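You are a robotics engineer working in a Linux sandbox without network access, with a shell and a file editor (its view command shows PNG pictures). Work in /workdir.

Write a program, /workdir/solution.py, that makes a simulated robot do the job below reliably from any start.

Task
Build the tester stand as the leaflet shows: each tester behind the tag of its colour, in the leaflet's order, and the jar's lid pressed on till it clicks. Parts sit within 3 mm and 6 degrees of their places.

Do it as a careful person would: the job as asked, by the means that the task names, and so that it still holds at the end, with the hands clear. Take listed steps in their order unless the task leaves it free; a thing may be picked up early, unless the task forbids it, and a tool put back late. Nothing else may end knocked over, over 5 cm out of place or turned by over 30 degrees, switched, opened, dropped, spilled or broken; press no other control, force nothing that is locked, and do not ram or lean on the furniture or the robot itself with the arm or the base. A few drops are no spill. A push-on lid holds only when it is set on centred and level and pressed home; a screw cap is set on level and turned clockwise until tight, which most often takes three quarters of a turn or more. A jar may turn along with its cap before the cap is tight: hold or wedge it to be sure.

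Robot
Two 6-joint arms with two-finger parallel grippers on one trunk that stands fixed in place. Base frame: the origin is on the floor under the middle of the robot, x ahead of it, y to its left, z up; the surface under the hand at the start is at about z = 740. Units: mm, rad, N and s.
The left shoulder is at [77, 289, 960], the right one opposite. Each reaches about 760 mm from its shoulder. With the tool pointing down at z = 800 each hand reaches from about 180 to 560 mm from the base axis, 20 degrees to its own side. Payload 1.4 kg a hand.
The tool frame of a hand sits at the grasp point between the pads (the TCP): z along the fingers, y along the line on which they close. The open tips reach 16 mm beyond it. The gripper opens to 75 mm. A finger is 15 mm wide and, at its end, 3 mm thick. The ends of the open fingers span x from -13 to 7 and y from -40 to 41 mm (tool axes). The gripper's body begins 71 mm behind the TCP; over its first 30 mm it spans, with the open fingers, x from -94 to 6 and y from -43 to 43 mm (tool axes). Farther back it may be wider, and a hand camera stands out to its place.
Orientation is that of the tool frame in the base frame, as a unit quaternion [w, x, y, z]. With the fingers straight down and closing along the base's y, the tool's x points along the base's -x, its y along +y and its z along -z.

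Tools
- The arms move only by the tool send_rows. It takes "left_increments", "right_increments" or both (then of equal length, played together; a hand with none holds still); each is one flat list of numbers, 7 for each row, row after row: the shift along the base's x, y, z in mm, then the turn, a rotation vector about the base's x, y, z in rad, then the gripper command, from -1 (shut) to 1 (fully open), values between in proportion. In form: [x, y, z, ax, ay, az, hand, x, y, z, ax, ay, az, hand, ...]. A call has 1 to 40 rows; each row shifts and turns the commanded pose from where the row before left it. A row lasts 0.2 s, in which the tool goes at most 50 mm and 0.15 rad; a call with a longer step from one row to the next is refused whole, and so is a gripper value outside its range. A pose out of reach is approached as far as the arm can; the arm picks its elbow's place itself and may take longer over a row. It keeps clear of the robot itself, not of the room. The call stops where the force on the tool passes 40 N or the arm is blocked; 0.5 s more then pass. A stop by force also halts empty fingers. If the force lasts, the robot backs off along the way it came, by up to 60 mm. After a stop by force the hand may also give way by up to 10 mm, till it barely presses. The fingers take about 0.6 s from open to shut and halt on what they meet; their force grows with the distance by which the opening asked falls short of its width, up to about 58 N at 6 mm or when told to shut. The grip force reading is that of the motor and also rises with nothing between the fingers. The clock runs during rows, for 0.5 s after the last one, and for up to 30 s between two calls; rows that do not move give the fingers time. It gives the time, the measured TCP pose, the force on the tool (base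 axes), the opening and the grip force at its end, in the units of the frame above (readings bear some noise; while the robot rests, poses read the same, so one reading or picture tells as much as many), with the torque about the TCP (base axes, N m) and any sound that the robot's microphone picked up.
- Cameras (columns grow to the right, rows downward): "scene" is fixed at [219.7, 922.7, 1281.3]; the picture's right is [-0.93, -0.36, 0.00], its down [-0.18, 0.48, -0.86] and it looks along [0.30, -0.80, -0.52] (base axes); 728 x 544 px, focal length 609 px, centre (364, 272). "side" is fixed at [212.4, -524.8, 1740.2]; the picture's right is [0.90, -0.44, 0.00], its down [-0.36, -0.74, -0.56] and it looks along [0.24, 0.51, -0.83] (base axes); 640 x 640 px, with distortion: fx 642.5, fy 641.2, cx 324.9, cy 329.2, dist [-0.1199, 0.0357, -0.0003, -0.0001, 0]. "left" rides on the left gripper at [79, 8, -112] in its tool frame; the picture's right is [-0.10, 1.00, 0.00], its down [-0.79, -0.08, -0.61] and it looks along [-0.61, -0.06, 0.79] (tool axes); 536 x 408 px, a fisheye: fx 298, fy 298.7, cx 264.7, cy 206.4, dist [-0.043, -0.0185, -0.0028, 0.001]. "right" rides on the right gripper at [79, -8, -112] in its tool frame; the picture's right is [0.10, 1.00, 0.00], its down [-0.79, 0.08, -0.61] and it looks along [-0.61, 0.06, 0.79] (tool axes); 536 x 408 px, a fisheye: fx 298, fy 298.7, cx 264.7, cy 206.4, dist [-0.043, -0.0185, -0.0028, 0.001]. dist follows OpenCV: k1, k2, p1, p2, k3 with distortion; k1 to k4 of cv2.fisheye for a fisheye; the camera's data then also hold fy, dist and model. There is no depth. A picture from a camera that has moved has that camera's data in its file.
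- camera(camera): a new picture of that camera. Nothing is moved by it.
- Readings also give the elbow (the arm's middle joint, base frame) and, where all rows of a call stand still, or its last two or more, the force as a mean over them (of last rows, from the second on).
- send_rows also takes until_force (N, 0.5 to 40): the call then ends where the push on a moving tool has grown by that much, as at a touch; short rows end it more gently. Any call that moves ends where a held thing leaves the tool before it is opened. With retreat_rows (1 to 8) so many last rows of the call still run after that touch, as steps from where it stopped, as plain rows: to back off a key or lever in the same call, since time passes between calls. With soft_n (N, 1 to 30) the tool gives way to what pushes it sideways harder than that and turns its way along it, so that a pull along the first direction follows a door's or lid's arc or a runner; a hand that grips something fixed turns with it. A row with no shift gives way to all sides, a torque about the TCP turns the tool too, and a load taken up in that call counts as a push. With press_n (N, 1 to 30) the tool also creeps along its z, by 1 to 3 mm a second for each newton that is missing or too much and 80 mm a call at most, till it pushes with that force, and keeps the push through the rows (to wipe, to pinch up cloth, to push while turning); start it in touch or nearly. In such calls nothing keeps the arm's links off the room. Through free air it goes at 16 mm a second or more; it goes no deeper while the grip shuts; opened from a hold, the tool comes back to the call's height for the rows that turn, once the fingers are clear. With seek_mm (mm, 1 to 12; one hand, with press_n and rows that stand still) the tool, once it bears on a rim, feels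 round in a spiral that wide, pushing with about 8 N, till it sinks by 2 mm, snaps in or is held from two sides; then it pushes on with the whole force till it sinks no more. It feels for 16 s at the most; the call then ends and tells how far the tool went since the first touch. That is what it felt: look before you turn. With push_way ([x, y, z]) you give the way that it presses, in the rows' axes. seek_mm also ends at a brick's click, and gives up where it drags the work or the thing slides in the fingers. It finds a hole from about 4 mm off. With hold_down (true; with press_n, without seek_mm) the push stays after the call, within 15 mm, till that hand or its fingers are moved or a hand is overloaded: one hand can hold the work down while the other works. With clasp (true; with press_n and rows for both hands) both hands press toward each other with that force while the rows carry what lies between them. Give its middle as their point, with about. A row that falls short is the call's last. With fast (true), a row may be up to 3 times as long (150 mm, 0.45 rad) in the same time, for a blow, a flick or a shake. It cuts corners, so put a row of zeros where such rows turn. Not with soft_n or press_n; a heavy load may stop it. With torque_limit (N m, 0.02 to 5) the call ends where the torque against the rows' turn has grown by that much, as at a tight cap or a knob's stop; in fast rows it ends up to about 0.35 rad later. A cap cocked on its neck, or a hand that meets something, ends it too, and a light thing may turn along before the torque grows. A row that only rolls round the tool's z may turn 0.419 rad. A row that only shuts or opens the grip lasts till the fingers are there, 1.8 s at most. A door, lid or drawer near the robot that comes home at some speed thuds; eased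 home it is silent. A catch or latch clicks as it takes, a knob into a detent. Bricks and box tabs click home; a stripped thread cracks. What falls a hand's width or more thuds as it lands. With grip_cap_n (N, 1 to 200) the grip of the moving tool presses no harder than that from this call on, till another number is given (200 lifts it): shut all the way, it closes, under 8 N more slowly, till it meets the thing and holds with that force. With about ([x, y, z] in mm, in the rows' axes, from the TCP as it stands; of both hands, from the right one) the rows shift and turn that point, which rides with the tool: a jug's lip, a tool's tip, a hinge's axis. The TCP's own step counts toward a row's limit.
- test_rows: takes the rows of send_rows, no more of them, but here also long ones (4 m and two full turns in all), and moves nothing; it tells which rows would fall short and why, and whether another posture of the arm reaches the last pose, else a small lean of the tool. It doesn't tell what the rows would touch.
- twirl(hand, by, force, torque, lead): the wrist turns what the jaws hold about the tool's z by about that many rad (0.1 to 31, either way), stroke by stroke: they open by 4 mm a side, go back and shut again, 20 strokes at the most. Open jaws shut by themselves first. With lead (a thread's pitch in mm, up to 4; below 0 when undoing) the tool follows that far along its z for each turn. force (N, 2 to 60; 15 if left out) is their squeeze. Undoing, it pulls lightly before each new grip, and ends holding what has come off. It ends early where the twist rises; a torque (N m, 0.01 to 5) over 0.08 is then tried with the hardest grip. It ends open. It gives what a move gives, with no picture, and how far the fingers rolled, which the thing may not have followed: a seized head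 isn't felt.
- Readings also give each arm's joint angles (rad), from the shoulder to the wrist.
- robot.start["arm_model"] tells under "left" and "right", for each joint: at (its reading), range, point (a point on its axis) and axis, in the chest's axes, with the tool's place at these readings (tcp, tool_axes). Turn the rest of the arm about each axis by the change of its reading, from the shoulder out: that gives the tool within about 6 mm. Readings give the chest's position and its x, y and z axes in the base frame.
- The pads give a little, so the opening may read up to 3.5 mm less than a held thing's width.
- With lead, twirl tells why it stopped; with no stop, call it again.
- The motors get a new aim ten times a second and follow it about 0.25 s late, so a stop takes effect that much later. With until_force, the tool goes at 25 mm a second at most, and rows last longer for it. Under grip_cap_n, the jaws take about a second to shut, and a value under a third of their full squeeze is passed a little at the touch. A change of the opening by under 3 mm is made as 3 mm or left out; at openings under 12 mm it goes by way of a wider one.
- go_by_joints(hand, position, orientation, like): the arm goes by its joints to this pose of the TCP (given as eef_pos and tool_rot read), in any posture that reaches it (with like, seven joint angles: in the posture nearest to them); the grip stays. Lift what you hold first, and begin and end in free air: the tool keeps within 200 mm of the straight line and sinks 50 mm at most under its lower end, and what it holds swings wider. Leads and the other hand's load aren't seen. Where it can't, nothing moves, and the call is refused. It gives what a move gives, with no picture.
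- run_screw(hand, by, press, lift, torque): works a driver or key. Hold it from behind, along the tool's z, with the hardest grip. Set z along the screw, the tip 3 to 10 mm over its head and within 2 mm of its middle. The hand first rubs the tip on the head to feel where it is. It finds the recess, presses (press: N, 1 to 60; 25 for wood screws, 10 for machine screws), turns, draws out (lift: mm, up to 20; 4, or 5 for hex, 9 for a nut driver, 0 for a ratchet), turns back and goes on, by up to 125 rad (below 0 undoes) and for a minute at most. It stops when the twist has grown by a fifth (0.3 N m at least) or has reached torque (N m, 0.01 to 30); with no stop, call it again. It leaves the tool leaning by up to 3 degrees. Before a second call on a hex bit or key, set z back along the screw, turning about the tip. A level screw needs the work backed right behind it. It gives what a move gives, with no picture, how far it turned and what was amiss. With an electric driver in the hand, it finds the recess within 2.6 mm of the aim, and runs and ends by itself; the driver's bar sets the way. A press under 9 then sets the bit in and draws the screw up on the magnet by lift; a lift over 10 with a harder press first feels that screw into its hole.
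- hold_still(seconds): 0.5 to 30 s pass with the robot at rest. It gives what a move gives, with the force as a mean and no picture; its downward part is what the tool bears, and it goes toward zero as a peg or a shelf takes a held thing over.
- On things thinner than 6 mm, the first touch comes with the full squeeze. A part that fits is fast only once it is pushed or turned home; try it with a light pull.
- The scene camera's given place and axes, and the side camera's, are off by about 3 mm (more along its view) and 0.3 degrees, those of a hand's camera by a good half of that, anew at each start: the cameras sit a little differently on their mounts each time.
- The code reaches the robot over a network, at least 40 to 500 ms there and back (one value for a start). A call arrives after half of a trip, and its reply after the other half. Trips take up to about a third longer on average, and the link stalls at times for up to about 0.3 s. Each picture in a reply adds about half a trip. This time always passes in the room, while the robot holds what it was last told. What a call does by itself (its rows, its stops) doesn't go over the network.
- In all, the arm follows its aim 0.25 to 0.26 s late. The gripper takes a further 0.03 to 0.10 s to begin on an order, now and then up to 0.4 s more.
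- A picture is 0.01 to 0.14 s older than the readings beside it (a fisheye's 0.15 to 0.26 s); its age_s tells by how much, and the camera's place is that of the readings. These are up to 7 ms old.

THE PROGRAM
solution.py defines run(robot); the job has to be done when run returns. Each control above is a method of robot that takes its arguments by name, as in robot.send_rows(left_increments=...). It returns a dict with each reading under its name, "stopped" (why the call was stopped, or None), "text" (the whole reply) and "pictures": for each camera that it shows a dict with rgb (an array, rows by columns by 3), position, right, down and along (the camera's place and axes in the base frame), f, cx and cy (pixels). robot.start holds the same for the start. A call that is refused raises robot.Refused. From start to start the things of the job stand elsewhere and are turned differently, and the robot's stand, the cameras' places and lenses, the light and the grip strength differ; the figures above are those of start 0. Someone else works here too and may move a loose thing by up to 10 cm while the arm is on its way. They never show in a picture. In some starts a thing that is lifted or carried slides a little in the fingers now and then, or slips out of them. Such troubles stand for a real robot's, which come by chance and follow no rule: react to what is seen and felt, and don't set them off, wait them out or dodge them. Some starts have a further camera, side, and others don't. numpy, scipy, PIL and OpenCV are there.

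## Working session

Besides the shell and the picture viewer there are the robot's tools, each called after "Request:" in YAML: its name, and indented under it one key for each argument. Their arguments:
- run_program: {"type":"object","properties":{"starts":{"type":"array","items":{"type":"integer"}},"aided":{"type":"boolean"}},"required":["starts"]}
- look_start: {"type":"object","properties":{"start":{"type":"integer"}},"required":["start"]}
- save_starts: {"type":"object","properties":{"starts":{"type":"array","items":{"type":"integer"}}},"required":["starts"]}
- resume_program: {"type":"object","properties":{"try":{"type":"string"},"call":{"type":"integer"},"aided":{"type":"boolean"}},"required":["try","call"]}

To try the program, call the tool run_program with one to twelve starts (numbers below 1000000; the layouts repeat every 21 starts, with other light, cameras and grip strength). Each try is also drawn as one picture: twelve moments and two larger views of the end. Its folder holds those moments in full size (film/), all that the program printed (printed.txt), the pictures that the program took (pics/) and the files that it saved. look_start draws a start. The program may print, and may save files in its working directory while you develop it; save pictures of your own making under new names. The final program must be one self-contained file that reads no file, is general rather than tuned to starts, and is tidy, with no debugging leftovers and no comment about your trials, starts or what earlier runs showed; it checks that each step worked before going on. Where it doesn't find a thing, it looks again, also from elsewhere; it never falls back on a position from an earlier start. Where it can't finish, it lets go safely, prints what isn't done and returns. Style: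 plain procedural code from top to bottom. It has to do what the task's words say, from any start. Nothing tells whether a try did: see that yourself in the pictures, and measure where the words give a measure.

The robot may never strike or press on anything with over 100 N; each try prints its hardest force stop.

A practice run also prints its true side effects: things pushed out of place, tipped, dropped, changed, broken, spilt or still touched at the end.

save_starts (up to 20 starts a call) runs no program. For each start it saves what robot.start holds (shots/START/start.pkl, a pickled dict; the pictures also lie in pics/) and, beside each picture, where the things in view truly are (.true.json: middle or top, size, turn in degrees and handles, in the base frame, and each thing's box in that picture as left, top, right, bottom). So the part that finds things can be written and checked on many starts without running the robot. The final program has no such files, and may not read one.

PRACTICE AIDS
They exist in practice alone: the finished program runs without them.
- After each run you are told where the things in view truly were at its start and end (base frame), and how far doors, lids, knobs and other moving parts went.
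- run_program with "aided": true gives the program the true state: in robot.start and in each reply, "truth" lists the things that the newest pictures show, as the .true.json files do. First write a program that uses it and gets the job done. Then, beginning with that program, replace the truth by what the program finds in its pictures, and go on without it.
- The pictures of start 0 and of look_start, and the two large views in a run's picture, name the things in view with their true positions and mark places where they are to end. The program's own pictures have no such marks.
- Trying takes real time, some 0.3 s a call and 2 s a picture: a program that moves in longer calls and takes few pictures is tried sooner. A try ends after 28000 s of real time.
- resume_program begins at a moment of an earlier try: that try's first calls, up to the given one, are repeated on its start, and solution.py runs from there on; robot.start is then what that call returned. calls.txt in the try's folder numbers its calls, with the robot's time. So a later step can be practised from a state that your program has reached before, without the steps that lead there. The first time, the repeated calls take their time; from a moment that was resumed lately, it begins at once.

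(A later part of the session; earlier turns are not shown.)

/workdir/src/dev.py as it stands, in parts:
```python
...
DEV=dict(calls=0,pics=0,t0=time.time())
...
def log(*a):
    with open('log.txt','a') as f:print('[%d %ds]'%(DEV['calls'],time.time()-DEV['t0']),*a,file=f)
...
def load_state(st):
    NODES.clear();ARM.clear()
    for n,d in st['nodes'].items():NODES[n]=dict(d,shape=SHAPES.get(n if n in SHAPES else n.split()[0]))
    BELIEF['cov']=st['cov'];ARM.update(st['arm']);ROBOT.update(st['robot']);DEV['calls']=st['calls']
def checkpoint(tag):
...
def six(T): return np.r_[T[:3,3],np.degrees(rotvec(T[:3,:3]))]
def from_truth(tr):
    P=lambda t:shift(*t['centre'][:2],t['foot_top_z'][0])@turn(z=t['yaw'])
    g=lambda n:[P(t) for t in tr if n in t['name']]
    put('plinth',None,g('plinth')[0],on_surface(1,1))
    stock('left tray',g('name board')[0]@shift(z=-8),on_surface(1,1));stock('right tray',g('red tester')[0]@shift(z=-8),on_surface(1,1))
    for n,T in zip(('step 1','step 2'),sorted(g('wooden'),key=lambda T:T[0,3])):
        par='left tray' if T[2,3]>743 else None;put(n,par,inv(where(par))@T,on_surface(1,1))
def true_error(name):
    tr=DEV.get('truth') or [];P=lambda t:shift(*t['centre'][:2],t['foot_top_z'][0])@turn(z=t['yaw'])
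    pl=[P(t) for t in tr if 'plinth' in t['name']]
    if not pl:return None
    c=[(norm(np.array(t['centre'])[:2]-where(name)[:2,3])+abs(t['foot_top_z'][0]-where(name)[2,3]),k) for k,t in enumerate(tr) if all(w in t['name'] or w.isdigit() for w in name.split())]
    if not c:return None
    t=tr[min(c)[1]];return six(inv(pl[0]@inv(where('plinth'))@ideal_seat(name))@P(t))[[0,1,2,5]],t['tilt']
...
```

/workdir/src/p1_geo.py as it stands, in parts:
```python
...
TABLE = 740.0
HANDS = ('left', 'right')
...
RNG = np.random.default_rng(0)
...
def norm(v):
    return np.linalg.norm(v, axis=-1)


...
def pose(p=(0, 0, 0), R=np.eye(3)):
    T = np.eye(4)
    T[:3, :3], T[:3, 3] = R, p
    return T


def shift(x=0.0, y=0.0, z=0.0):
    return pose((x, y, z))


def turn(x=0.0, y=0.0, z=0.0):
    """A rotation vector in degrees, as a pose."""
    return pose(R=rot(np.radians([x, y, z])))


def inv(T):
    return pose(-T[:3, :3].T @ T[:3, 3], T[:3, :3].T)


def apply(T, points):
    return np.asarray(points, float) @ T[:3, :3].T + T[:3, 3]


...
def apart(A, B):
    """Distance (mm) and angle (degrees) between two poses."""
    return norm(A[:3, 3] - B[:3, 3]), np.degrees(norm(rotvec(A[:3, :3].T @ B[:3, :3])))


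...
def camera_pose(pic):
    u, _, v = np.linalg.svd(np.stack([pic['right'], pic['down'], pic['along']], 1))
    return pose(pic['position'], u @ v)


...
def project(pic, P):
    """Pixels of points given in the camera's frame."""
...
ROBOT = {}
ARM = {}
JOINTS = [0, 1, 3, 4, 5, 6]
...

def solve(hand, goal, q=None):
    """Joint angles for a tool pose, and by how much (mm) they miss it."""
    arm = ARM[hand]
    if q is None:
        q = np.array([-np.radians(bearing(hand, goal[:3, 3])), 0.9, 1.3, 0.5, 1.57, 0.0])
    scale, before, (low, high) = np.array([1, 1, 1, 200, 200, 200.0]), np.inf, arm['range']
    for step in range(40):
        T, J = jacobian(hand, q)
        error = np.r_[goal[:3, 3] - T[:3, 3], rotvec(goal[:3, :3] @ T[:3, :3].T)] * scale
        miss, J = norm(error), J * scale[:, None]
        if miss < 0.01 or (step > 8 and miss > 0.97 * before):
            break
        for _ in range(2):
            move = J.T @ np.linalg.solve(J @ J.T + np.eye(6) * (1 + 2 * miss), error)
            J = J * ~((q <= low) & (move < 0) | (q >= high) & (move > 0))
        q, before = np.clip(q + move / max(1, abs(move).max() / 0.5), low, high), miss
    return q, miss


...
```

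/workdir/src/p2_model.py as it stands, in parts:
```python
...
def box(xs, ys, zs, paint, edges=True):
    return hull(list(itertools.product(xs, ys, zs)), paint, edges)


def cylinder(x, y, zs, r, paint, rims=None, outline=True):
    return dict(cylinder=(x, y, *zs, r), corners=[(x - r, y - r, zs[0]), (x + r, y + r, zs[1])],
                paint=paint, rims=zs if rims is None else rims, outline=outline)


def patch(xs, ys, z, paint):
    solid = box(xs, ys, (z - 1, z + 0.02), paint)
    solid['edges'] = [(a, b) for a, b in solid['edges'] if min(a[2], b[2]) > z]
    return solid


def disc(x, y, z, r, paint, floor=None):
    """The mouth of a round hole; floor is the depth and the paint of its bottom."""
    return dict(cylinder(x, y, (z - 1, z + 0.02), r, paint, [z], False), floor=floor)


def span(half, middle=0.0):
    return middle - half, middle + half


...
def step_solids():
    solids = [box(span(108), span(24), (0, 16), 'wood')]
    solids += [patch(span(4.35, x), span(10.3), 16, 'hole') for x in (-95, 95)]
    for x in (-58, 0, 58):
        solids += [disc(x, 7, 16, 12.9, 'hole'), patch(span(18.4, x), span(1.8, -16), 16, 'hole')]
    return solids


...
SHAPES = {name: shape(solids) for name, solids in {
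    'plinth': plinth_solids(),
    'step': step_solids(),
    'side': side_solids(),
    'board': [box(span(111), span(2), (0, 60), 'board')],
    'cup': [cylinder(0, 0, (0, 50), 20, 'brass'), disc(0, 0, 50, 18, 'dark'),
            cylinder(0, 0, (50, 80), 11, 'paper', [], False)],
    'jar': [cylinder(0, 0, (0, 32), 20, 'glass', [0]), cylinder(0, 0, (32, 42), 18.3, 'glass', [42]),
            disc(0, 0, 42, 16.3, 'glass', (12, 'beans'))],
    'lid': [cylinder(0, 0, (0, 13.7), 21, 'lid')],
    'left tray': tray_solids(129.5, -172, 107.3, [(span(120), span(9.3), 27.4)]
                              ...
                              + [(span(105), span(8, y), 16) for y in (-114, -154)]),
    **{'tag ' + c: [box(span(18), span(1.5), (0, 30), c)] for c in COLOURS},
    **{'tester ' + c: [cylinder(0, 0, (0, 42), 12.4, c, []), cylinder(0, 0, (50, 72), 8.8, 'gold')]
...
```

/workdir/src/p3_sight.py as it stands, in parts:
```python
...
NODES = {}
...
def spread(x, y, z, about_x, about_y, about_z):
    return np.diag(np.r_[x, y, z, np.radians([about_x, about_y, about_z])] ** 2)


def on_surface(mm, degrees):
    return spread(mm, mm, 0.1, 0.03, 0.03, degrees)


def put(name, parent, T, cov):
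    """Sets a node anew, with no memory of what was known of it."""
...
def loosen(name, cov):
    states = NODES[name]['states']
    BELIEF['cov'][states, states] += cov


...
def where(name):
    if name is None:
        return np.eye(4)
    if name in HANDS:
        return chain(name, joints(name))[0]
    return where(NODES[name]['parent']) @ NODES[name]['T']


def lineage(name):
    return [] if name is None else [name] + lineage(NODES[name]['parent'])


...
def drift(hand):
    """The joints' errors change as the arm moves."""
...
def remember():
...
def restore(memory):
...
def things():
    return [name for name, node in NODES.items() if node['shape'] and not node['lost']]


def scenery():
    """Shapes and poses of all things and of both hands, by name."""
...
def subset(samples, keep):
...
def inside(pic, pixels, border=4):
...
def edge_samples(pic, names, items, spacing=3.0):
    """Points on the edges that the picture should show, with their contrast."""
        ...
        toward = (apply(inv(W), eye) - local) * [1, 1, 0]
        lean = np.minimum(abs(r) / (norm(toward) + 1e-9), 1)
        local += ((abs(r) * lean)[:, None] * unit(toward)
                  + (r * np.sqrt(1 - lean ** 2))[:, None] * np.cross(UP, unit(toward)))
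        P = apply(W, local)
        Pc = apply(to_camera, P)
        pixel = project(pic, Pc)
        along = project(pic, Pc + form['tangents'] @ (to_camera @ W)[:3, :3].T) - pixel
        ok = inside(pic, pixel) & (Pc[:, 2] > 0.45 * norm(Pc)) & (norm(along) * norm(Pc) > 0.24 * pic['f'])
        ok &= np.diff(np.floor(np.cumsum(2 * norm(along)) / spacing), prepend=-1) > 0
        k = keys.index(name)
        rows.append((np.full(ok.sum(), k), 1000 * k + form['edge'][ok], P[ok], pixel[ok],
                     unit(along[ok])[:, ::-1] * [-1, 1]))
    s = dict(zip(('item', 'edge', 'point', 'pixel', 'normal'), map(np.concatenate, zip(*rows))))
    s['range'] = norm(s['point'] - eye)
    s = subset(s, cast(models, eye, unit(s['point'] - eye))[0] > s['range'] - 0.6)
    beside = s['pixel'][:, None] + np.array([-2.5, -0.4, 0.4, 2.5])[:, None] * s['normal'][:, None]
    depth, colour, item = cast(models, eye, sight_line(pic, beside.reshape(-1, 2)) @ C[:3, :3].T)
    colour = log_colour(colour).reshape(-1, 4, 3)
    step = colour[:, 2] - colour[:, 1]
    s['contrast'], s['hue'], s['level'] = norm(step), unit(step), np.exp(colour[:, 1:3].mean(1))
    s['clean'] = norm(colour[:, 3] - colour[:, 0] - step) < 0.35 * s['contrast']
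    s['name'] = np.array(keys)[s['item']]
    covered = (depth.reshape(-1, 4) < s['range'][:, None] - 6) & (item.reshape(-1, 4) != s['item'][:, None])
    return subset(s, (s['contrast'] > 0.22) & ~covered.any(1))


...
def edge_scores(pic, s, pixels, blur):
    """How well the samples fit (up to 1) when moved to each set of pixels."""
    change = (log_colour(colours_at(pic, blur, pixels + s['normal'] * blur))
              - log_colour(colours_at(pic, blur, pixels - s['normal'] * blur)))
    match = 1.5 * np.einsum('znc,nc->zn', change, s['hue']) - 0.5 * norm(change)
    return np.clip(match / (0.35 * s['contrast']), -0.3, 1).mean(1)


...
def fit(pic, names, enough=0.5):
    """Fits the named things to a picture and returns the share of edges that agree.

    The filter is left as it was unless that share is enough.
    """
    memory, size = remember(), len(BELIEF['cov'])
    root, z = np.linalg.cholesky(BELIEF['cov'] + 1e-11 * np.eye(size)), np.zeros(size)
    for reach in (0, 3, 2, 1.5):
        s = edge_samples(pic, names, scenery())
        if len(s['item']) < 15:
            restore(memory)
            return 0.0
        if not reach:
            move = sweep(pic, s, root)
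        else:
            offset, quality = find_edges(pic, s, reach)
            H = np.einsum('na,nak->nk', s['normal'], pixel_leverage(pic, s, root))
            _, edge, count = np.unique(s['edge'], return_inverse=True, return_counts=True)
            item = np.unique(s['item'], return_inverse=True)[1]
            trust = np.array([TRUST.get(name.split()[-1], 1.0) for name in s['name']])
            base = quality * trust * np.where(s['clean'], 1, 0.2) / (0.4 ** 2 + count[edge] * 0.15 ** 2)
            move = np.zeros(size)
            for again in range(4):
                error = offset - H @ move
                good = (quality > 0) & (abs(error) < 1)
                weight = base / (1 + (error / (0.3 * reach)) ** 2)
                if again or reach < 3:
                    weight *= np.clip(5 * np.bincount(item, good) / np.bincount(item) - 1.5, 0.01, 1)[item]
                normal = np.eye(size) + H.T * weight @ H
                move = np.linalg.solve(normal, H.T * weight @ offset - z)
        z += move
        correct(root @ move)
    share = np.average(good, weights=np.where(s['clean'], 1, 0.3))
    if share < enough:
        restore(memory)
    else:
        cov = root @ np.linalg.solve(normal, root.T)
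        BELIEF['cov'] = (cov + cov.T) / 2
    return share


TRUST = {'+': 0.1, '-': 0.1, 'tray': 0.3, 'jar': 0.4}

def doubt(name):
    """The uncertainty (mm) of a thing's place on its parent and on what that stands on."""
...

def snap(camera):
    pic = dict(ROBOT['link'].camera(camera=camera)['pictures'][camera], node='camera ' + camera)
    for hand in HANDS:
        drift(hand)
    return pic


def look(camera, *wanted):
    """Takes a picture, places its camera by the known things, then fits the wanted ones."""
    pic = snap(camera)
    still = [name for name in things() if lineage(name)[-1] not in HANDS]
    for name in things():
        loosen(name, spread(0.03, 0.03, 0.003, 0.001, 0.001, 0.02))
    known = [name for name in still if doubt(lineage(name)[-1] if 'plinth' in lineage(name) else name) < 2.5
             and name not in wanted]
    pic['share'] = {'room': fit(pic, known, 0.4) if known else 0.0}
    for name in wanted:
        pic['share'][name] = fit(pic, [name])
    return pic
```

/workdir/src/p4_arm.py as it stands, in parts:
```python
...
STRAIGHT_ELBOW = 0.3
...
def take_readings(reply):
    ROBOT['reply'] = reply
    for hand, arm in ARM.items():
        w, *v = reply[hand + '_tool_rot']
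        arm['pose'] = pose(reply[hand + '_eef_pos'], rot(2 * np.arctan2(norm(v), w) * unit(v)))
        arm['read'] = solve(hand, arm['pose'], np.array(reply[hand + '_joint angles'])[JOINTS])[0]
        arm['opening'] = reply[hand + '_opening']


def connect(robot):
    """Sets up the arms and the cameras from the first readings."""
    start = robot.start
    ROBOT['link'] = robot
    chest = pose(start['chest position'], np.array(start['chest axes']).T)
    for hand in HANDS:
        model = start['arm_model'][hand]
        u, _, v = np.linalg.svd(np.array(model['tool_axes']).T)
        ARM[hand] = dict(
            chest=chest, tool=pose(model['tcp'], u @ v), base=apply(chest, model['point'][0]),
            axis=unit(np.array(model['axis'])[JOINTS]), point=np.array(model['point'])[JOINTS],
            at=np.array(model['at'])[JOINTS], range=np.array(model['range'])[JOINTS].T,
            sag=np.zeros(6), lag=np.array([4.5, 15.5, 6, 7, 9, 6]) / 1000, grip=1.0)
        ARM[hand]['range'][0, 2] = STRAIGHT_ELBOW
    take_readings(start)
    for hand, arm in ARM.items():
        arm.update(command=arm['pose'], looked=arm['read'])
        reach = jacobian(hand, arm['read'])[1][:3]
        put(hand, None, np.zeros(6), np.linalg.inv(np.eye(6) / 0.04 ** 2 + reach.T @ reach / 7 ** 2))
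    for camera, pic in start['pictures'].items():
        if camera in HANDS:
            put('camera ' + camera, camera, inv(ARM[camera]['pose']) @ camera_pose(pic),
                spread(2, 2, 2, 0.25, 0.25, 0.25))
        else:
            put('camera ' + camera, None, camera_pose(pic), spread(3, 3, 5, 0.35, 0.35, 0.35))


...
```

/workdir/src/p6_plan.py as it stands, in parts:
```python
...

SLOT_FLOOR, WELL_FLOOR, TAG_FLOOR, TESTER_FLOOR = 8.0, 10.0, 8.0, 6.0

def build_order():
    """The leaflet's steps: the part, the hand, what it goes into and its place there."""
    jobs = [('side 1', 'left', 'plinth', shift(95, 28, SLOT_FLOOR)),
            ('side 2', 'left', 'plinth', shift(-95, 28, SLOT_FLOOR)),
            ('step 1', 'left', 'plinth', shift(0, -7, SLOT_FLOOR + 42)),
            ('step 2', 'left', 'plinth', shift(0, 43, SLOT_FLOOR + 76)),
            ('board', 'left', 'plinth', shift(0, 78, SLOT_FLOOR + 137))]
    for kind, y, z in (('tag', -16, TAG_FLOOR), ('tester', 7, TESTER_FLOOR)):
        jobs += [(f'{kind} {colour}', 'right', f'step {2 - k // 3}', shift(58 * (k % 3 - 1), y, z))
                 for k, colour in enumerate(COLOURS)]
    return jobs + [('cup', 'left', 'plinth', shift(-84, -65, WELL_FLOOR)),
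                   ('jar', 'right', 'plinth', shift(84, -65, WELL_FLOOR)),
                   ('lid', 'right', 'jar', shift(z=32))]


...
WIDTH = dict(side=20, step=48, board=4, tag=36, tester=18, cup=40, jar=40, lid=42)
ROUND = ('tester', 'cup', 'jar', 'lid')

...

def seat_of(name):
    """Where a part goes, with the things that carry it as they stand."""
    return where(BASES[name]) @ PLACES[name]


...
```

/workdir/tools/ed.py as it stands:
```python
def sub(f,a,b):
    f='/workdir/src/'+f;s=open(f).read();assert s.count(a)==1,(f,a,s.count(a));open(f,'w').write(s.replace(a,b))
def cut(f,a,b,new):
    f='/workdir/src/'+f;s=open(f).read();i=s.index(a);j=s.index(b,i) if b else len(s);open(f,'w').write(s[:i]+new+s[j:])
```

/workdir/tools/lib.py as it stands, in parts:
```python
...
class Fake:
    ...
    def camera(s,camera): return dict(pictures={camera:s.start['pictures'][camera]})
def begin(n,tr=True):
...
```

View /workdir/viz/v.png

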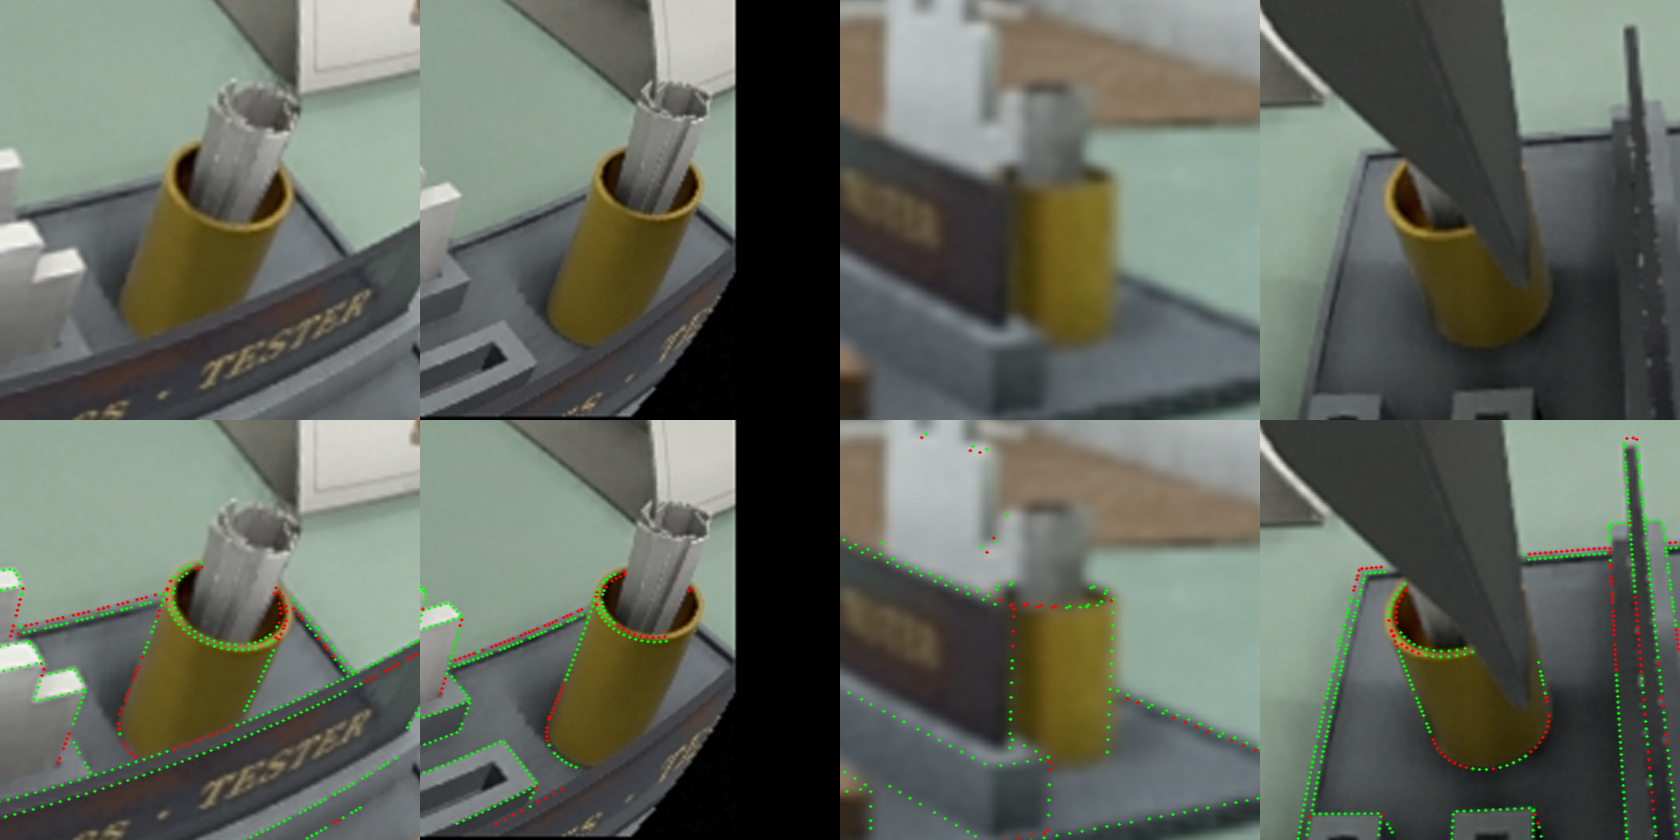

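```bash
cd /workdir && python - <<'E'
exec(open('/workdir/tools/ed.py').read())
# models
sub('p2_model.py',"""    'board': [box(span(111), span(2), (0, 60), 'board')],
    'cup': [cylinder(0, 0, (0, 50), 20, 'brass'), disc(0, 0, 50, 18, 'dark'),""","""    'board': [box(span(111), span(2), (10, 60), 'board')]
             + [box(xs, span(2), (0, 10), 'board') for xs in ((-111, -99.4), span(90.6), (99.4, 111))],
    'cup': [cylinder(0, 0, (0, 50), 19.7, 'brass'), disc(0, 0, 50, 17.6, 'dark'),""")
sub('p2_model.py',"cylinder(0, 0, (0, 32), 20, 'glass', [0])","cylinder(0, 0, (2, 32), 20, 'glass', [2])")
sub('p2_model.py',"cylinder(0, 0, (0, 13.7), 21, 'lid')","cylinder(0, 0, (0, 13.2), 20.8, 'lid')")
sub('p2_model.py',"box(span(18), span(1.5), (0, 30), c)","box(span(17.8), span(1.4), (0.15, 29.85), c)")
sub('p2_model.py',"""    solids += [patch(span(4.35, x), span(10.3), 16, 'hole') for x in (-95, 95)]
""","""    solids += [patch(span(4.35, x), span(10.3), 16, 'hole') for x in (-95, 95)]
""")
sub('p6_plan.py',"SLOT_FLOOR + 137","SLOT_FLOOR + 127")
sub('p6_plan.py',"8.0, 10.0, 8.0, 6.0","8.0, 10.0, 7.0, 6.0")
sub('p6_plan.py',"('tag', -16, TAG_FLOOR)","('tag', -16.2, TAG_FLOOR)")
# sight
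sub('p3_sight.py',"""    s['clean'] = norm(colour[:, 3] - colour[:, 0] - step) < 0.35 * s['contrast']
    s['name'] = np.array(keys)[s['item']]
""","""    clean = norm(colour[:, 3] - colour[:, 0] - step) < 0.35 * s['contrast']
    shading = np.ptp(step, axis=1) < 0.15
    shading &= (item.reshape(-1, 4)[:, 1:3] == s['item'][:, None]).all(1) & (s['contrast'] < 1.0)
    s['sure'] = np.where(clean, 1, 0.25) * np.where(shading, 0.25, 1) * np.clip(s['contrast'] / 0.6, 0, 1)
    s['name'] = np.array(keys)[s['item']]
""")
sub('p3_sight.py',"return np.clip(match / (0.35 * s['contrast']), -0.3, 1).mean(1)","return np.clip(match / (0.35 * s['contrast']), -0.3, 1) @ s['sure'] / s['sure'].sum()")
sub('p3_sight.py',"""        s = edge_samples(pic, names, scenery())
        if len(s['item']) < 15:
            restore(memory)
            return 0.0
""","""        s = edge_samples(pic, names, scenery(), 2.0 if len(names) == 1 else 3.0)
        if s['sure'].sum() < 10:
            restore(memory)
            return UNSEEN
""")
sub('p3_sight.py',"""            base = quality * trust * np.where(s['clean'], 1, 0.2) / (0.4 ** 2 + count[edge] * 0.15 ** 2)
""","""            shared = 0.15 ** 2 + (0.15 * pic['f'] / s['range']) ** 2
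            base = quality * trust * s['sure'] / (0.4 ** 2 + count[edge] * shared)
""")
sub('p3_sight.py',"""                good = (quality > 0) & (abs(error) < 1)
""","""                good = (quality > 0) & (abs(error) < np.maximum(1, 0.6 * pic['f'] / s['range']))
""")
sub('p3_sight.py',"""                    weight *= np.clip(5 * np.bincount(item, good) / np.bincount(item) - 1.5, 0.01, 1)[item]
""","""                    agreeing = np.bincount(item, good * s['sure']) / np.bincount(item, s['sure'])
                    weight *= np.clip(5 * agreeing - 1.5, 0.01, 1)[item]
""")
sub('p3_sight.py',"share = np.average(good, weights=np.where(s['clean'], 1, 0.3))","share = np.average(good, weights=s['sure'])")
sub('p3_sight.py',"TRUST = {","UNSEEN = -1.0\nTRUST = {")
cut('p3_sight.py','def snap',None,'''def snap(camera):
    """A new picture; one from a hand that is still creeping is taken again."""
    for _ in range(4):
        pic = dict(ROBOT['link'].camera(camera=camera)['pictures'][camera], node='camera ' + camera)
        if camera not in HANDS:
            break
        arm = ARM[camera]
        before, arm['pose'] = arm['pose'], camera_pose(pic) @ inv(arm['mount'])
        arm['read'] = solve(camera, arm['pose'], arm['read'], arm['stops'])[0]
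        if apart(before, arm['pose'])[0] < 1.2:
            break
    for hand in HANDS:
        drift(hand)
    return pic


def on_stand(name):
    return lineage(name)[-1] == 'plinth'


def look(camera, *wanted):
    """Takes a picture, places its camera by the known things, then fits the wanted ones."""
    pic = snap(camera)
    for name in things():
        loosen(name, spread(0.03, 0.03, 0.003, 0.001, 0.001, 0.02))
    known = [name for name in things() if lineage(name)[-1] not in HANDS and name not in wanted
             and doubt('plinth' if on_stand(name) else name) < 4]
    share = fit(pic, known, 0.62) if known else UNSEEN
    if UNSEEN < share < 0.62 and camera in HANDS:
        loosen(camera, np.eye(6) * 0.012 ** 2)
        share = fit(pic, known, 0.45)
    pic['share'] = {'room': share}
    for name in wanted:
        pic['share'][name] = fit(pic, [name])
    return pic
''')
sub('p1_geo.py',"def solve(hand, goal, q=None):","def solve(hand, goal, q=None, limits=None):")
sub('p1_geo.py',"np.inf, arm['range']","np.inf, arm['range'] if limits is None else limits")
sub('p4_arm.py',"np.array(reply[hand + '_joint angles'])[JOINTS])[0]","np.array(reply[hand + '_joint angles'])[JOINTS], arm['stops'])[0]")
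sub('p4_arm.py',"""        ARM[hand]['range'][0, 2] = STRAIGHT_ELBOW
""","""        ARM[hand]['stops'] = ARM[hand]['range'] + [[-0.2], [0.2]]
        ARM[hand]['range'][0, 2] = STRAIGHT_ELBOW
""")
sub('p4_arm.py',"""            put('camera ' + camera, camera, inv(ARM[camera]['pose']) @ camera_pose(pic),
                spread(2, 2, 2, 0.25, 0.25, 0.25))
""","""            ARM[camera]['mount'] = inv(ARM[camera]['pose']) @ camera_pose(pic)
            put('camera ' + camera, camera, ARM[camera]['mount'], spread(2, 2, 2, 0.25, 0.25, 0.25))
""")
E
cat > src/p5_find.py <<'E'


# ---------------------------------------------------------- finding things

STOCK = {
    'left tray': {'side 1': (-55, 45, 90), 'side 2': (-55, 88, 90), 'board': (0, 0, 0)},
    'right tray': {
        'tester purple': (-70, 0, 0), 'tester red': (0, 0, 0), 'tester green': (70, 0, 0),
        'tester orange': (-70, 60, 0), 'tester yellow': (0, 60, 0), 'tester blue': (70, 60, 0),
        'tag red': (-70, -114, 0), 'tag green': (0, -114, 0), 'tag orange': (70, -114, 0),
        'tag yellow': (-70, -154, 0), 'tag purple': (0, -154, 0), 'tag blue': (70, -154, 0)}}
SOCKET_FLOOR, TRAY_FLOOR = 8.0, 6.0
ROUND = ('tester', 'cup', 'jar', 'lid')


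def kind_of(name):
    return name.split()[0]


def declare_things():
    """Makes a node for each thing; none of them is found yet."""
    for name in ('plinth', *STOCK, 'step 1', 'step 2', 'cup', 'jar', 'lid'):
        put(name, None, shift(z=TABLE), on_surface(1, 1))
        NODES[name]['lost'] = True
    for tray, parts in STOCK.items():
        for name, (x, y, yaw) in parts.items():
            put(name, tray, shift(x, y, SOCKET_FLOOR) @ turn(z=yaw), spread(0.4, 0.4, 0.2, 0.3, 0.3, 0.3))


def family(name):
    return [other for other in things() if name in lineage(other)]


def floor_under(points, name):
    """What a thing would stand on at these points (None is the table), and how high."""
    floors = np.full(len(points), None)
    for tray in STOCK:
        if name not in ('plinth', *STOCK) and tray in things():
            local, form = apply(inv(where(tray)), np.c_[points, np.full(len(points), TABLE)]), SHAPES[tray]
            floors[((local > form['low']) & (local < form['high']))[:, :2].all(1)] = tray
    return floors


def guesses(pic, name, centre, reach, postures):
    """Likely poses of a thing within a box, best first, by a coarse match of its edges."""
    form, C = NODES[name]['shape'], where(pic['node'])
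    radius = norm(form['high'] - form['low']) / 2
    step = np.clip(radius / 14, 3.5, 9)
    grid = np.stack(np.meshgrid(*(np.arange(c - r, c + r + 1, step) for c, r in zip(centre, reach))), -1).reshape(-1, 2)
    seen = apply(inv(C), np.c_[grid, np.full(len(grid), TABLE)])
    grid = grid[inside(pic, project(pic, seen), -30) & (seen[:, 2] > 0.4 * norm(seen))]
    floors, found = floor_under(grid, name), []
    for floor in set(floors):
        spots = np.c_[grid, np.full(len(grid), TABLE + (TRAY_FLOOR if floor else 0))][floors == floor]
        middle = spots[norm(spots - spots.mean(0)).argmin()]
        blur = float(np.clip(round(0.7 * step * pic['f'] / norm(middle - C[:3, 3])), 1.5, 7))
        for posture in postures:
            NODES[name].update(parent=None, T=pose(middle) @ posture, lost=False)
            names = family(name)
            items = {key: (NODES[key]['shape'], where(key)) for key in names + [floor] * bool(floor)}
            s = edge_samples(dict(pic, wide=True), names, items, 5.0)
            if len(s['item']) < 8:
                continue
            s = subset(s, np.argsort(-s['sure'] * RNG.random(len(s['sure'])))[:90])
            points = (apply(inv(C), s['point']) + ((spots - middle) @ C[:3, :3])[:, None]).astype(np.float32)
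            pixels = project(pic, points)
            score = edge_scores(pic, s, pixels, blur) * inside(pic, pixels).mean(1)
            found += [(score[k], floor, pose(spots[k]) @ posture) for k in np.argsort(-score)[:12]]
    best = []
    for score, floor, W in sorted(found, key=lambda guess: -guess[0]):
        if len(best) < 6 and all(max(apart(W, V)[0] / (3 * step), apart(W, V)[1] / 20) > 1 for _, _, V in best):
            best.append((score, floor, W))
    return best


def standing(name, yaws=(-180, 180)):
    step = 360 if kind_of(name) in ROUND else 5
    return [turn(z=yaw) for yaw in np.arange(*yaws, step)]


def search(pic, name, centre, reach, postures):
    """Looks for a thing in one picture. Returns the share of its edges that agree."""
    memory, best = remember(), (0.0, remember())
    for score, floor, W in guesses(pic, name, centre, reach, postures):
        restore(memory)
        flat = np.kron(np.eye(2), W[:3, :3].T)
        put(name, floor, inv(where(floor)) @ W, flat @ on_surface(6, 4) @ flat.T)
        NODES[name]['lost'] = False
        share = fit(pic, family(name), 0.3) if score > 0.12 else 0.0
        share = fit(pic, family(name), 0.3) if share > 0.3 else share
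        if DEV.get('v'):log('   guess', name, round(score, 2), six(W)[[0, 1, 5]], round(share, 2), six(where(name))[[0, 1, 5]])
        if share > best[0]:
            best = share, remember()
    restore(best[1] if best[0] > 0.62 else memory)
    return best[0]
E
python - <<'E'
exec(open('/workdir/tools/ed.py').read())
sub('p3_sight.py',"return [name for name, node in NODES.items() if node['shape'] and not node['lost']]","return [name for name, node in NODES.items()\n            if node['shape'] and not any(NODES[link]['lost'] for link in lineage(name))]")
sub('p3_sight.py',"ok = inside(pic, pixel) & (Pc","ok = (inside(pic, pixel) | ('wide' in pic)) & (Pc")
cut('p6_plan.py',"ROUND = (","def seat_of","\n\n")
cut('dev.py',"def from_truth","def true_error",'''def from_truth(tr):
    P=lambda t:shift(*t['centre'][:2],t['foot_top_z'][0])@turn(z=t['yaw'])
    g=lambda n:[P(t) for t in tr if n in t['name']]
    declare_things()
    for n,T in (('plinth',g('plinth')[0]),('left tray',g('name board')[0]@shift(z=-8)),('right tray',g('red tester')[0]@shift(z=-8))):
        put(n,None,T,on_surface(1,1));NODES[n]['lost']=False
    for n,T in zip(('step 1','step 2'),sorted(g('wooden'),key=lambda T:T[0,3])):
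        par='left tray' if T[2,3]>743 else None;put(n,par,inv(where(par))@T,on_surface(1,1));NODES[n]['lost']=False
''')
sub('dev.py',"ARM.update(st['arm']);","ARM.update(st['arm']);[a.setdefault('stops',a['range']+[[-.5],[.2]]) for a in ARM.values()];[a.setdefault('mount',NODES['camera '+h]['T']) for h,a in ARM.items()];")
E
cat > tools/t13.py <<'E'
exec(open('/workdir/tools/lib.py').read())
for n in map(int,sys.argv[1:]):
    begin(n);true={k:where(k) for k in things()};begin(n,False);declare_things();pic=snap('scene');o=[];t=time.time()
    for name,c,r,yw in (('plinth',(510,100),(110,170),(-180,180)),('left tray',(560,420),(90,150),(-115,-64)),('right tray',(590,-220),(90,150),(-115,-64)),('step 1',(420,390),(190,190),(-180,180)),('step 2',(420,390),(190,190),(-180,180))):
        sh=search(pic,name,c,r,standing(name,yw))
        e=min(apart(where(name),true[k]) for k in true if k.split()[0]==name.split()[0])
        o.append('%s %.2f %s'%(name[:2],sh,'--' if NODES[name]['lost'] else '%d/%d'%e))
    print(n,' | '.join(o),'%.0fs'%(time.time()-t),flush=True)
E
(python tools/t13.py 0 1 2 3 4 5 6 7 8 9 > /tmp/a.txt 2>&1 & python tools/t13.py 10 11 12 13 14 15 16 17 18 19 20 >/tmp/b.txt 2>&1; wait); cat /tmp/a.txt /tmp/b.txt
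```

```text
0 pl 0.97 5/0 | le 0.88 11/0 | ri 0.94 17/0 | st 1.00 16/0 | st 1.00 16/0 24s
1 pl 0.41 -- | le 0.87 10/0 | ri 0.92 14/0 | st 0.99 9/0 | st 0.99 9/0 29s
2 pl 0.96 10/0 | le 0.83 17/0 | ri 0.89 23/0 | st 1.00 19/0 | st 1.00 18/0 16s
3 pl 0.98 4/0 | le 0.85 8/0 | ri 0.92 6/0 | st 0.91 4/0 | st 0.92 4/0 31s
4 pl 0.52 -- | le 0.88 14/0 | ri 0.93 23/0 | st 1.00 14/1 | st 1.00 15/1 28s
5 pl 0.94 24/1 | le 0.92 20/0 | ri 0.94 30/1 | st 1.00 19/0 | st 1.00 19/0 32s
6 pl 0.96 2/0 | le 0.88 2/0 | ri 0.94 1/0 | st 0.98 2/0 | st 0.99 2/0 19s
7 pl 0.96 5/0 | le 0.88 6/0 | ri 0.92 5/0 | st 0.97 5/0 | st 0.97 5/0 23s
8 pl 0.96 1/0 | le 0.88 4/0 | ri 0.93 7/0 | st 1.00 4/0 | st 1.00 4/0 37s
9 pl 0.93 8/0 | le 0.85 11/0 | ri 0.96 15/0 | st 0.98 8/0 | st 0.99 8/0 20s
10 pl 0.48 -- | le 0.88 7/0 | ri 0.92 21/0 | st 1.00 12/0 | st 1.00 12/0 26s
11 pl 0.99 22/0 | le 0.89 23/1 | ri 0.91 30/0 | st 1.00 26/0 | st 1.00 26/0 40s
12 pl 0.91 15/0 | le 0.84 11/0 | ri 0.89 12/0 | st 0.99 10/0 | st 0.98 10/0 23s
13 pl 0.95 8/0 | le 0.89 9/0 | ri 0.88 4/0 | st 1.00 4/0 | st 1.00 4/0 26s
14 pl 0.92 5/0 | le 0.86 4/0 | ri 0.88 5/0 | st 1.00 4/0 | st 1.00 4/0 31s
15 pl 0.98 11/0 | le 0.93 5/0 | ri 0.90 10/0 | st 1.00 8/0 | st 1.00 8/0 22s
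16 pl 0.96 11/0 | le 0.89 13/0 | ri 0.92 25/0 | st 1.00 21/0 | st 1.00 21/0 29s
17 pl 0.99 3/0 | le 0.87 3/0 | ri 0.90 5/0 | st 0.99 4/0 | st 0.99 4/0 26s
18 pl 0.92 15/0 | le 0.87 13/0 | ri 0.94 8/0 | st 1.00 8/0 | st 1.00 9/0 26s
19 pl 0.94 2/0 | le 0.88 2/0 | ri 0.90 1/0 | st 0.98 1/0 | st 0.98 1/0 19s
20 pl 0.57 -- | le 0.89 5/0 | ri 0.90 6/0 | st 0.99 3/0 | st 0.99 3/0 11s
```

```bash
cd /workdir && ls && wc -l src/*.py dev/*.py tools/*.py && cat b.sh lg.sh && cat src/p1_geo.py
```

```text
b.sh
ba1.pkl
dev
dims.json
kin.pkl
lg.sh
pics
runs
shots
solution.py
src
start0
tools
viz
    61 src/dev.py
   186 src/p1_geo.py
   216 src/p2_model.py
   329 src/p3_sight.py
   244 src/p4_arm.py
    95 src/p5_find.py
    98 src/p6_plan.py
   221 src/p7_hand.py
   149 src/p8_drag.py
    35 dev/base.py
    26 dev/e1.py
    13 dev/e2.py
    50 dev/e3.py
    17 dev/e4.py
    74 dev/geo.py
    55 dev/parts.py
     6 dev/r1.py
     5 dev/r2.py
   156 dev/vis.py
    45 tools/ba0.py
    70 tools/ba1.py
    27 tools/dimfit.py
     4 tools/ed.py
    13 tools/fr.py
    15 tools/kin.py
    11 tools/kin2.py
    30 tools/kin3.py
    36 tools/kin4.py
    13 tools/lag.py
     7 tools/lay.py
    30 tools/lib.py
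    17 tools/mont.py
    19 tools/plot.py
    34 tools/rect0.py
    30 tools/rect1.py
     9 tools/st.py
    10 tools/survey.py
    12 tools/survey2.py
    10 tools/t1.py
    21 tools/t10.py
     9 tools/t11.py
     9 tools/t12.py
     8 tools/t13.py
    14 tools/t2.py
    16 tools/t3.py
    15 tools/t4.py
    12 tools/t5.py
     7 tools/t6.py
    18 tools/t7.py
    15 tools/t8.py
    12 tools/t9.py
    19 tools/vl.py
  2653 total
#!/bin/sh
cat src/p[0-9]*.py src/dev.py "$@" > solution.py && python -c "import ast;ast.parse(open('solution.py').read())"
#!/bin/sh
# lg.sh RUN PATTERN-to-drop
grep -Ev "${2:-checkpoint}" runs/$1*/log.txt | sed -E "s/  +/ /g; s/\[ /[/g; s/ \]/]/g; s/array//; s/[{}']//g; s/ [0-9.]+s$//; s/^\[([0-9]+) [0-9]+s\]/\1/" | cut -c1-170
"""Builds the tester stand.

Every thing has a 3D model whose edges are fitted to the pictures. One Kalman
filter holds the poses of the things, of the cameras and the errors of the
arms' joints. The arms are soft, so they are driven as springs: a command is
the wanted joint angle, plus the joint's lag, plus what a wanted push needs.

Units are mm, N and rad; angles written as plain numbers are degrees.
"""
import itertools

import cv2
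import numpy as np
from scipy.ndimage import map_coordinates
from scipy.spatial import ConvexHull

TABLE = 740.0
HANDS = ('left', 'right')
COLOURS = ('red', 'orange', 'yellow', 'green', 'blue', 'purple')
UP = np.array([0.0, 0.0, 1.0])
RNG = np.random.default_rng(0)


# ---------------------------------------------------------------- geometry

def norm(v):
    return np.linalg.norm(v, axis=-1)


def unit(v):
    return np.asarray(v, float) / (norm(v)[..., None] + 1e-12)


def rot(vector):
    return cv2.Rodrigues(np.array(vector, float))[0]


def rotvec(R):
    v = np.array([R[2, 1] - R[1, 2], R[0, 2] - R[2, 0], R[1, 0] - R[0, 1]]) / 2
    sine, cosine = norm(v), (np.trace(R) - 1) / 2
    if cosine < -0.999:
        return cv2.Rodrigues(np.ascontiguousarray(R))[0].ravel()
    return v * np.arctan2(sine, cosine) / max(sine, 1e-12)


def pose(p=(0, 0, 0), R=np.eye(3)):
    T = np.eye(4)
    T[:3, :3], T[:3, 3] = R, p
    return T


def shift(x=0.0, y=0.0, z=0.0):
    return pose((x, y, z))


def turn(x=0.0, y=0.0, z=0.0):
    """A rotation vector in degrees, as a pose."""
    return pose(R=rot(np.radians([x, y, z])))


def inv(T):
    return pose(-T[:3, :3].T @ T[:3, 3], T[:3, :3].T)


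def apply(T, points):
    return np.asarray(points, float) @ T[:3, :3].T + T[:3, 3]


def blend(A, B, f):
    step = rotvec(B[:3, :3] @ A[:3, :3].T)
    return pose(A[:3, 3] + f * (B[:3, 3] - A[:3, 3]), rot(f * step) @ A[:3, :3])


def apart(A, B):
    """Distance (mm) and angle (degrees) between two poses."""
    return norm(A[:3, 3] - B[:3, 3]), np.degrees(norm(rotvec(A[:3, :3].T @ B[:3, :3])))


def yaw_of(T):
    return np.degrees(np.arctan2(T[1, 0], T[0, 0]))


def wrap(degrees):
    return (degrees + 180) % 360 - 180


def pointing(heading, tilt):
    """A tool that points down, leans ahead by tilt and closes across its heading."""
    return turn(z=heading) @ turn(y=180 - tilt)


def twist(W):
    """Maps a small shift and turn in the frame W to a twist about the world's origin."""
    A = np.zeros((6, 6))
    A[:3, :3] = A[3:, 3:] = W[:3, :3]
    A[:3, 3:] = np.cross(W[:3, 3], W[:3, :3].T).T
    return A


def camera_pose(pic):
    u, _, v = np.linalg.svd(np.stack([pic['right'], pic['down'], pic['along']], 1))
    return pose(pic['position'], u @ v)


def radial(pic, r):
    """The lens's distortion factor at an angle (fisheye) or at a tangent."""
    d = pic.get('dist')
    if d is None:
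        return 1.0
    terms = d[:4] if pic.get('model') == 'fisheye' else (d[0], d[1], d[4])
    return np.polyval([*terms[::-1], 1], r * r)


def project(pic, P):
    """Pixels of points given in the camera's frame."""
    side = norm(P[..., :2]) + 1e-9
    if pic.get('model') == 'fisheye':
        r = np.arctan2(side, P[..., 2])
    else:
        r = np.minimum(side / np.maximum(P[..., 2], 1e-3), 1.3)
    uv = P[..., :2] * (r * radial(pic, r) / side)[..., None]
    return uv * [pic['f'], pic.get('fy', pic['f'])] + [pic['cx'] - 0.5, pic['cy'] - 0.5]


def sight_line(pic, pixels):
    uv = (pixels - [pic['cx'] - 0.5, pic['cy'] - 0.5]) / [pic['f'], pic.get('fy', pic['f'])]
    r = seen = norm(uv) + 1e-9
    for _ in range(8):
        r = np.minimum(seen / radial(pic, r), 1.5)
    angle = r if pic.get('model') == 'fisheye' else np.arctan(r)
    return np.concatenate([uv * (np.sin(angle) / seen)[..., None], np.cos(angle)[..., None]], -1)


# -------------------------------------------------------------- kinematics

ROBOT = {}
ARM = {}
JOINTS = [0, 1, 3, 4, 5, 6]


def chain(hand, q):
    """The tool's pose, and the joints' axes and points, at the joint angles q."""
    arm = ARM[hand]
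    T, axes, points = arm['chest'], [], []
    for axis, point, angle in zip(arm['axis'], arm['point'], q - arm['at']):
        axes.append(T[:3, :3] @ axis)
        points.append(T[:3, :3] @ point + T[:3, 3])
        R = rot(axis * angle)
        T = T @ pose(point - R @ point, R)
    return T @ arm['tool'], np.array(axes), np.array(points)


def jacobian(hand, q, about=None):
    T, axes, points = chain(hand, q)
    about = T[:3, 3] if about is None else about
    return T, np.vstack([np.cross(axes, about - points).T, axes.T])


def solve(hand, goal, q=None, limits=None):
    """Joint angles for a tool pose, and by how much (mm) they miss it."""
    arm = ARM[hand]
    if q is None:
        q = np.array([-np.radians(bearing(hand, goal[:3, 3])), 0.9, 1.3, 0.5, 1.57, 0.0])
    scale, before, (low, high) = np.array([1, 1, 1, 200, 200, 200.0]), np.inf, arm['range'] if limits is None else limits
    for step in range(40):
        T, J = jacobian(hand, q)
        error = np.r_[goal[:3, 3] - T[:3, 3], rotvec(goal[:3, :3] @ T[:3, :3].T)] * scale
        miss, J = norm(error), J * scale[:, None]
        if miss < 0.01 or (step > 8 and miss > 0.97 * before):
            break
        for _ in range(2):
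            move = J.T @ np.linalg.solve(J @ J.T + np.eye(6) * (1 + 2 * miss), error)
            J = J * ~((q <= low) & (move < 0) | (q >= high) & (move > 0))
        q, before = np.clip(q + move / max(1, abs(move).max() / 0.5), low, high), miss
    return q, miss


def bearing(hand, point):
    x, y = (point - ARM[hand]['base'])[:2]
    return np.degrees(np.arctan2(y, x))


def slack(hand, q):
    """How far (rad) the joints are from their limits."""
    low, high = ARM[hand]['range']
    return min((q - low).min(), (high - q).min())
```

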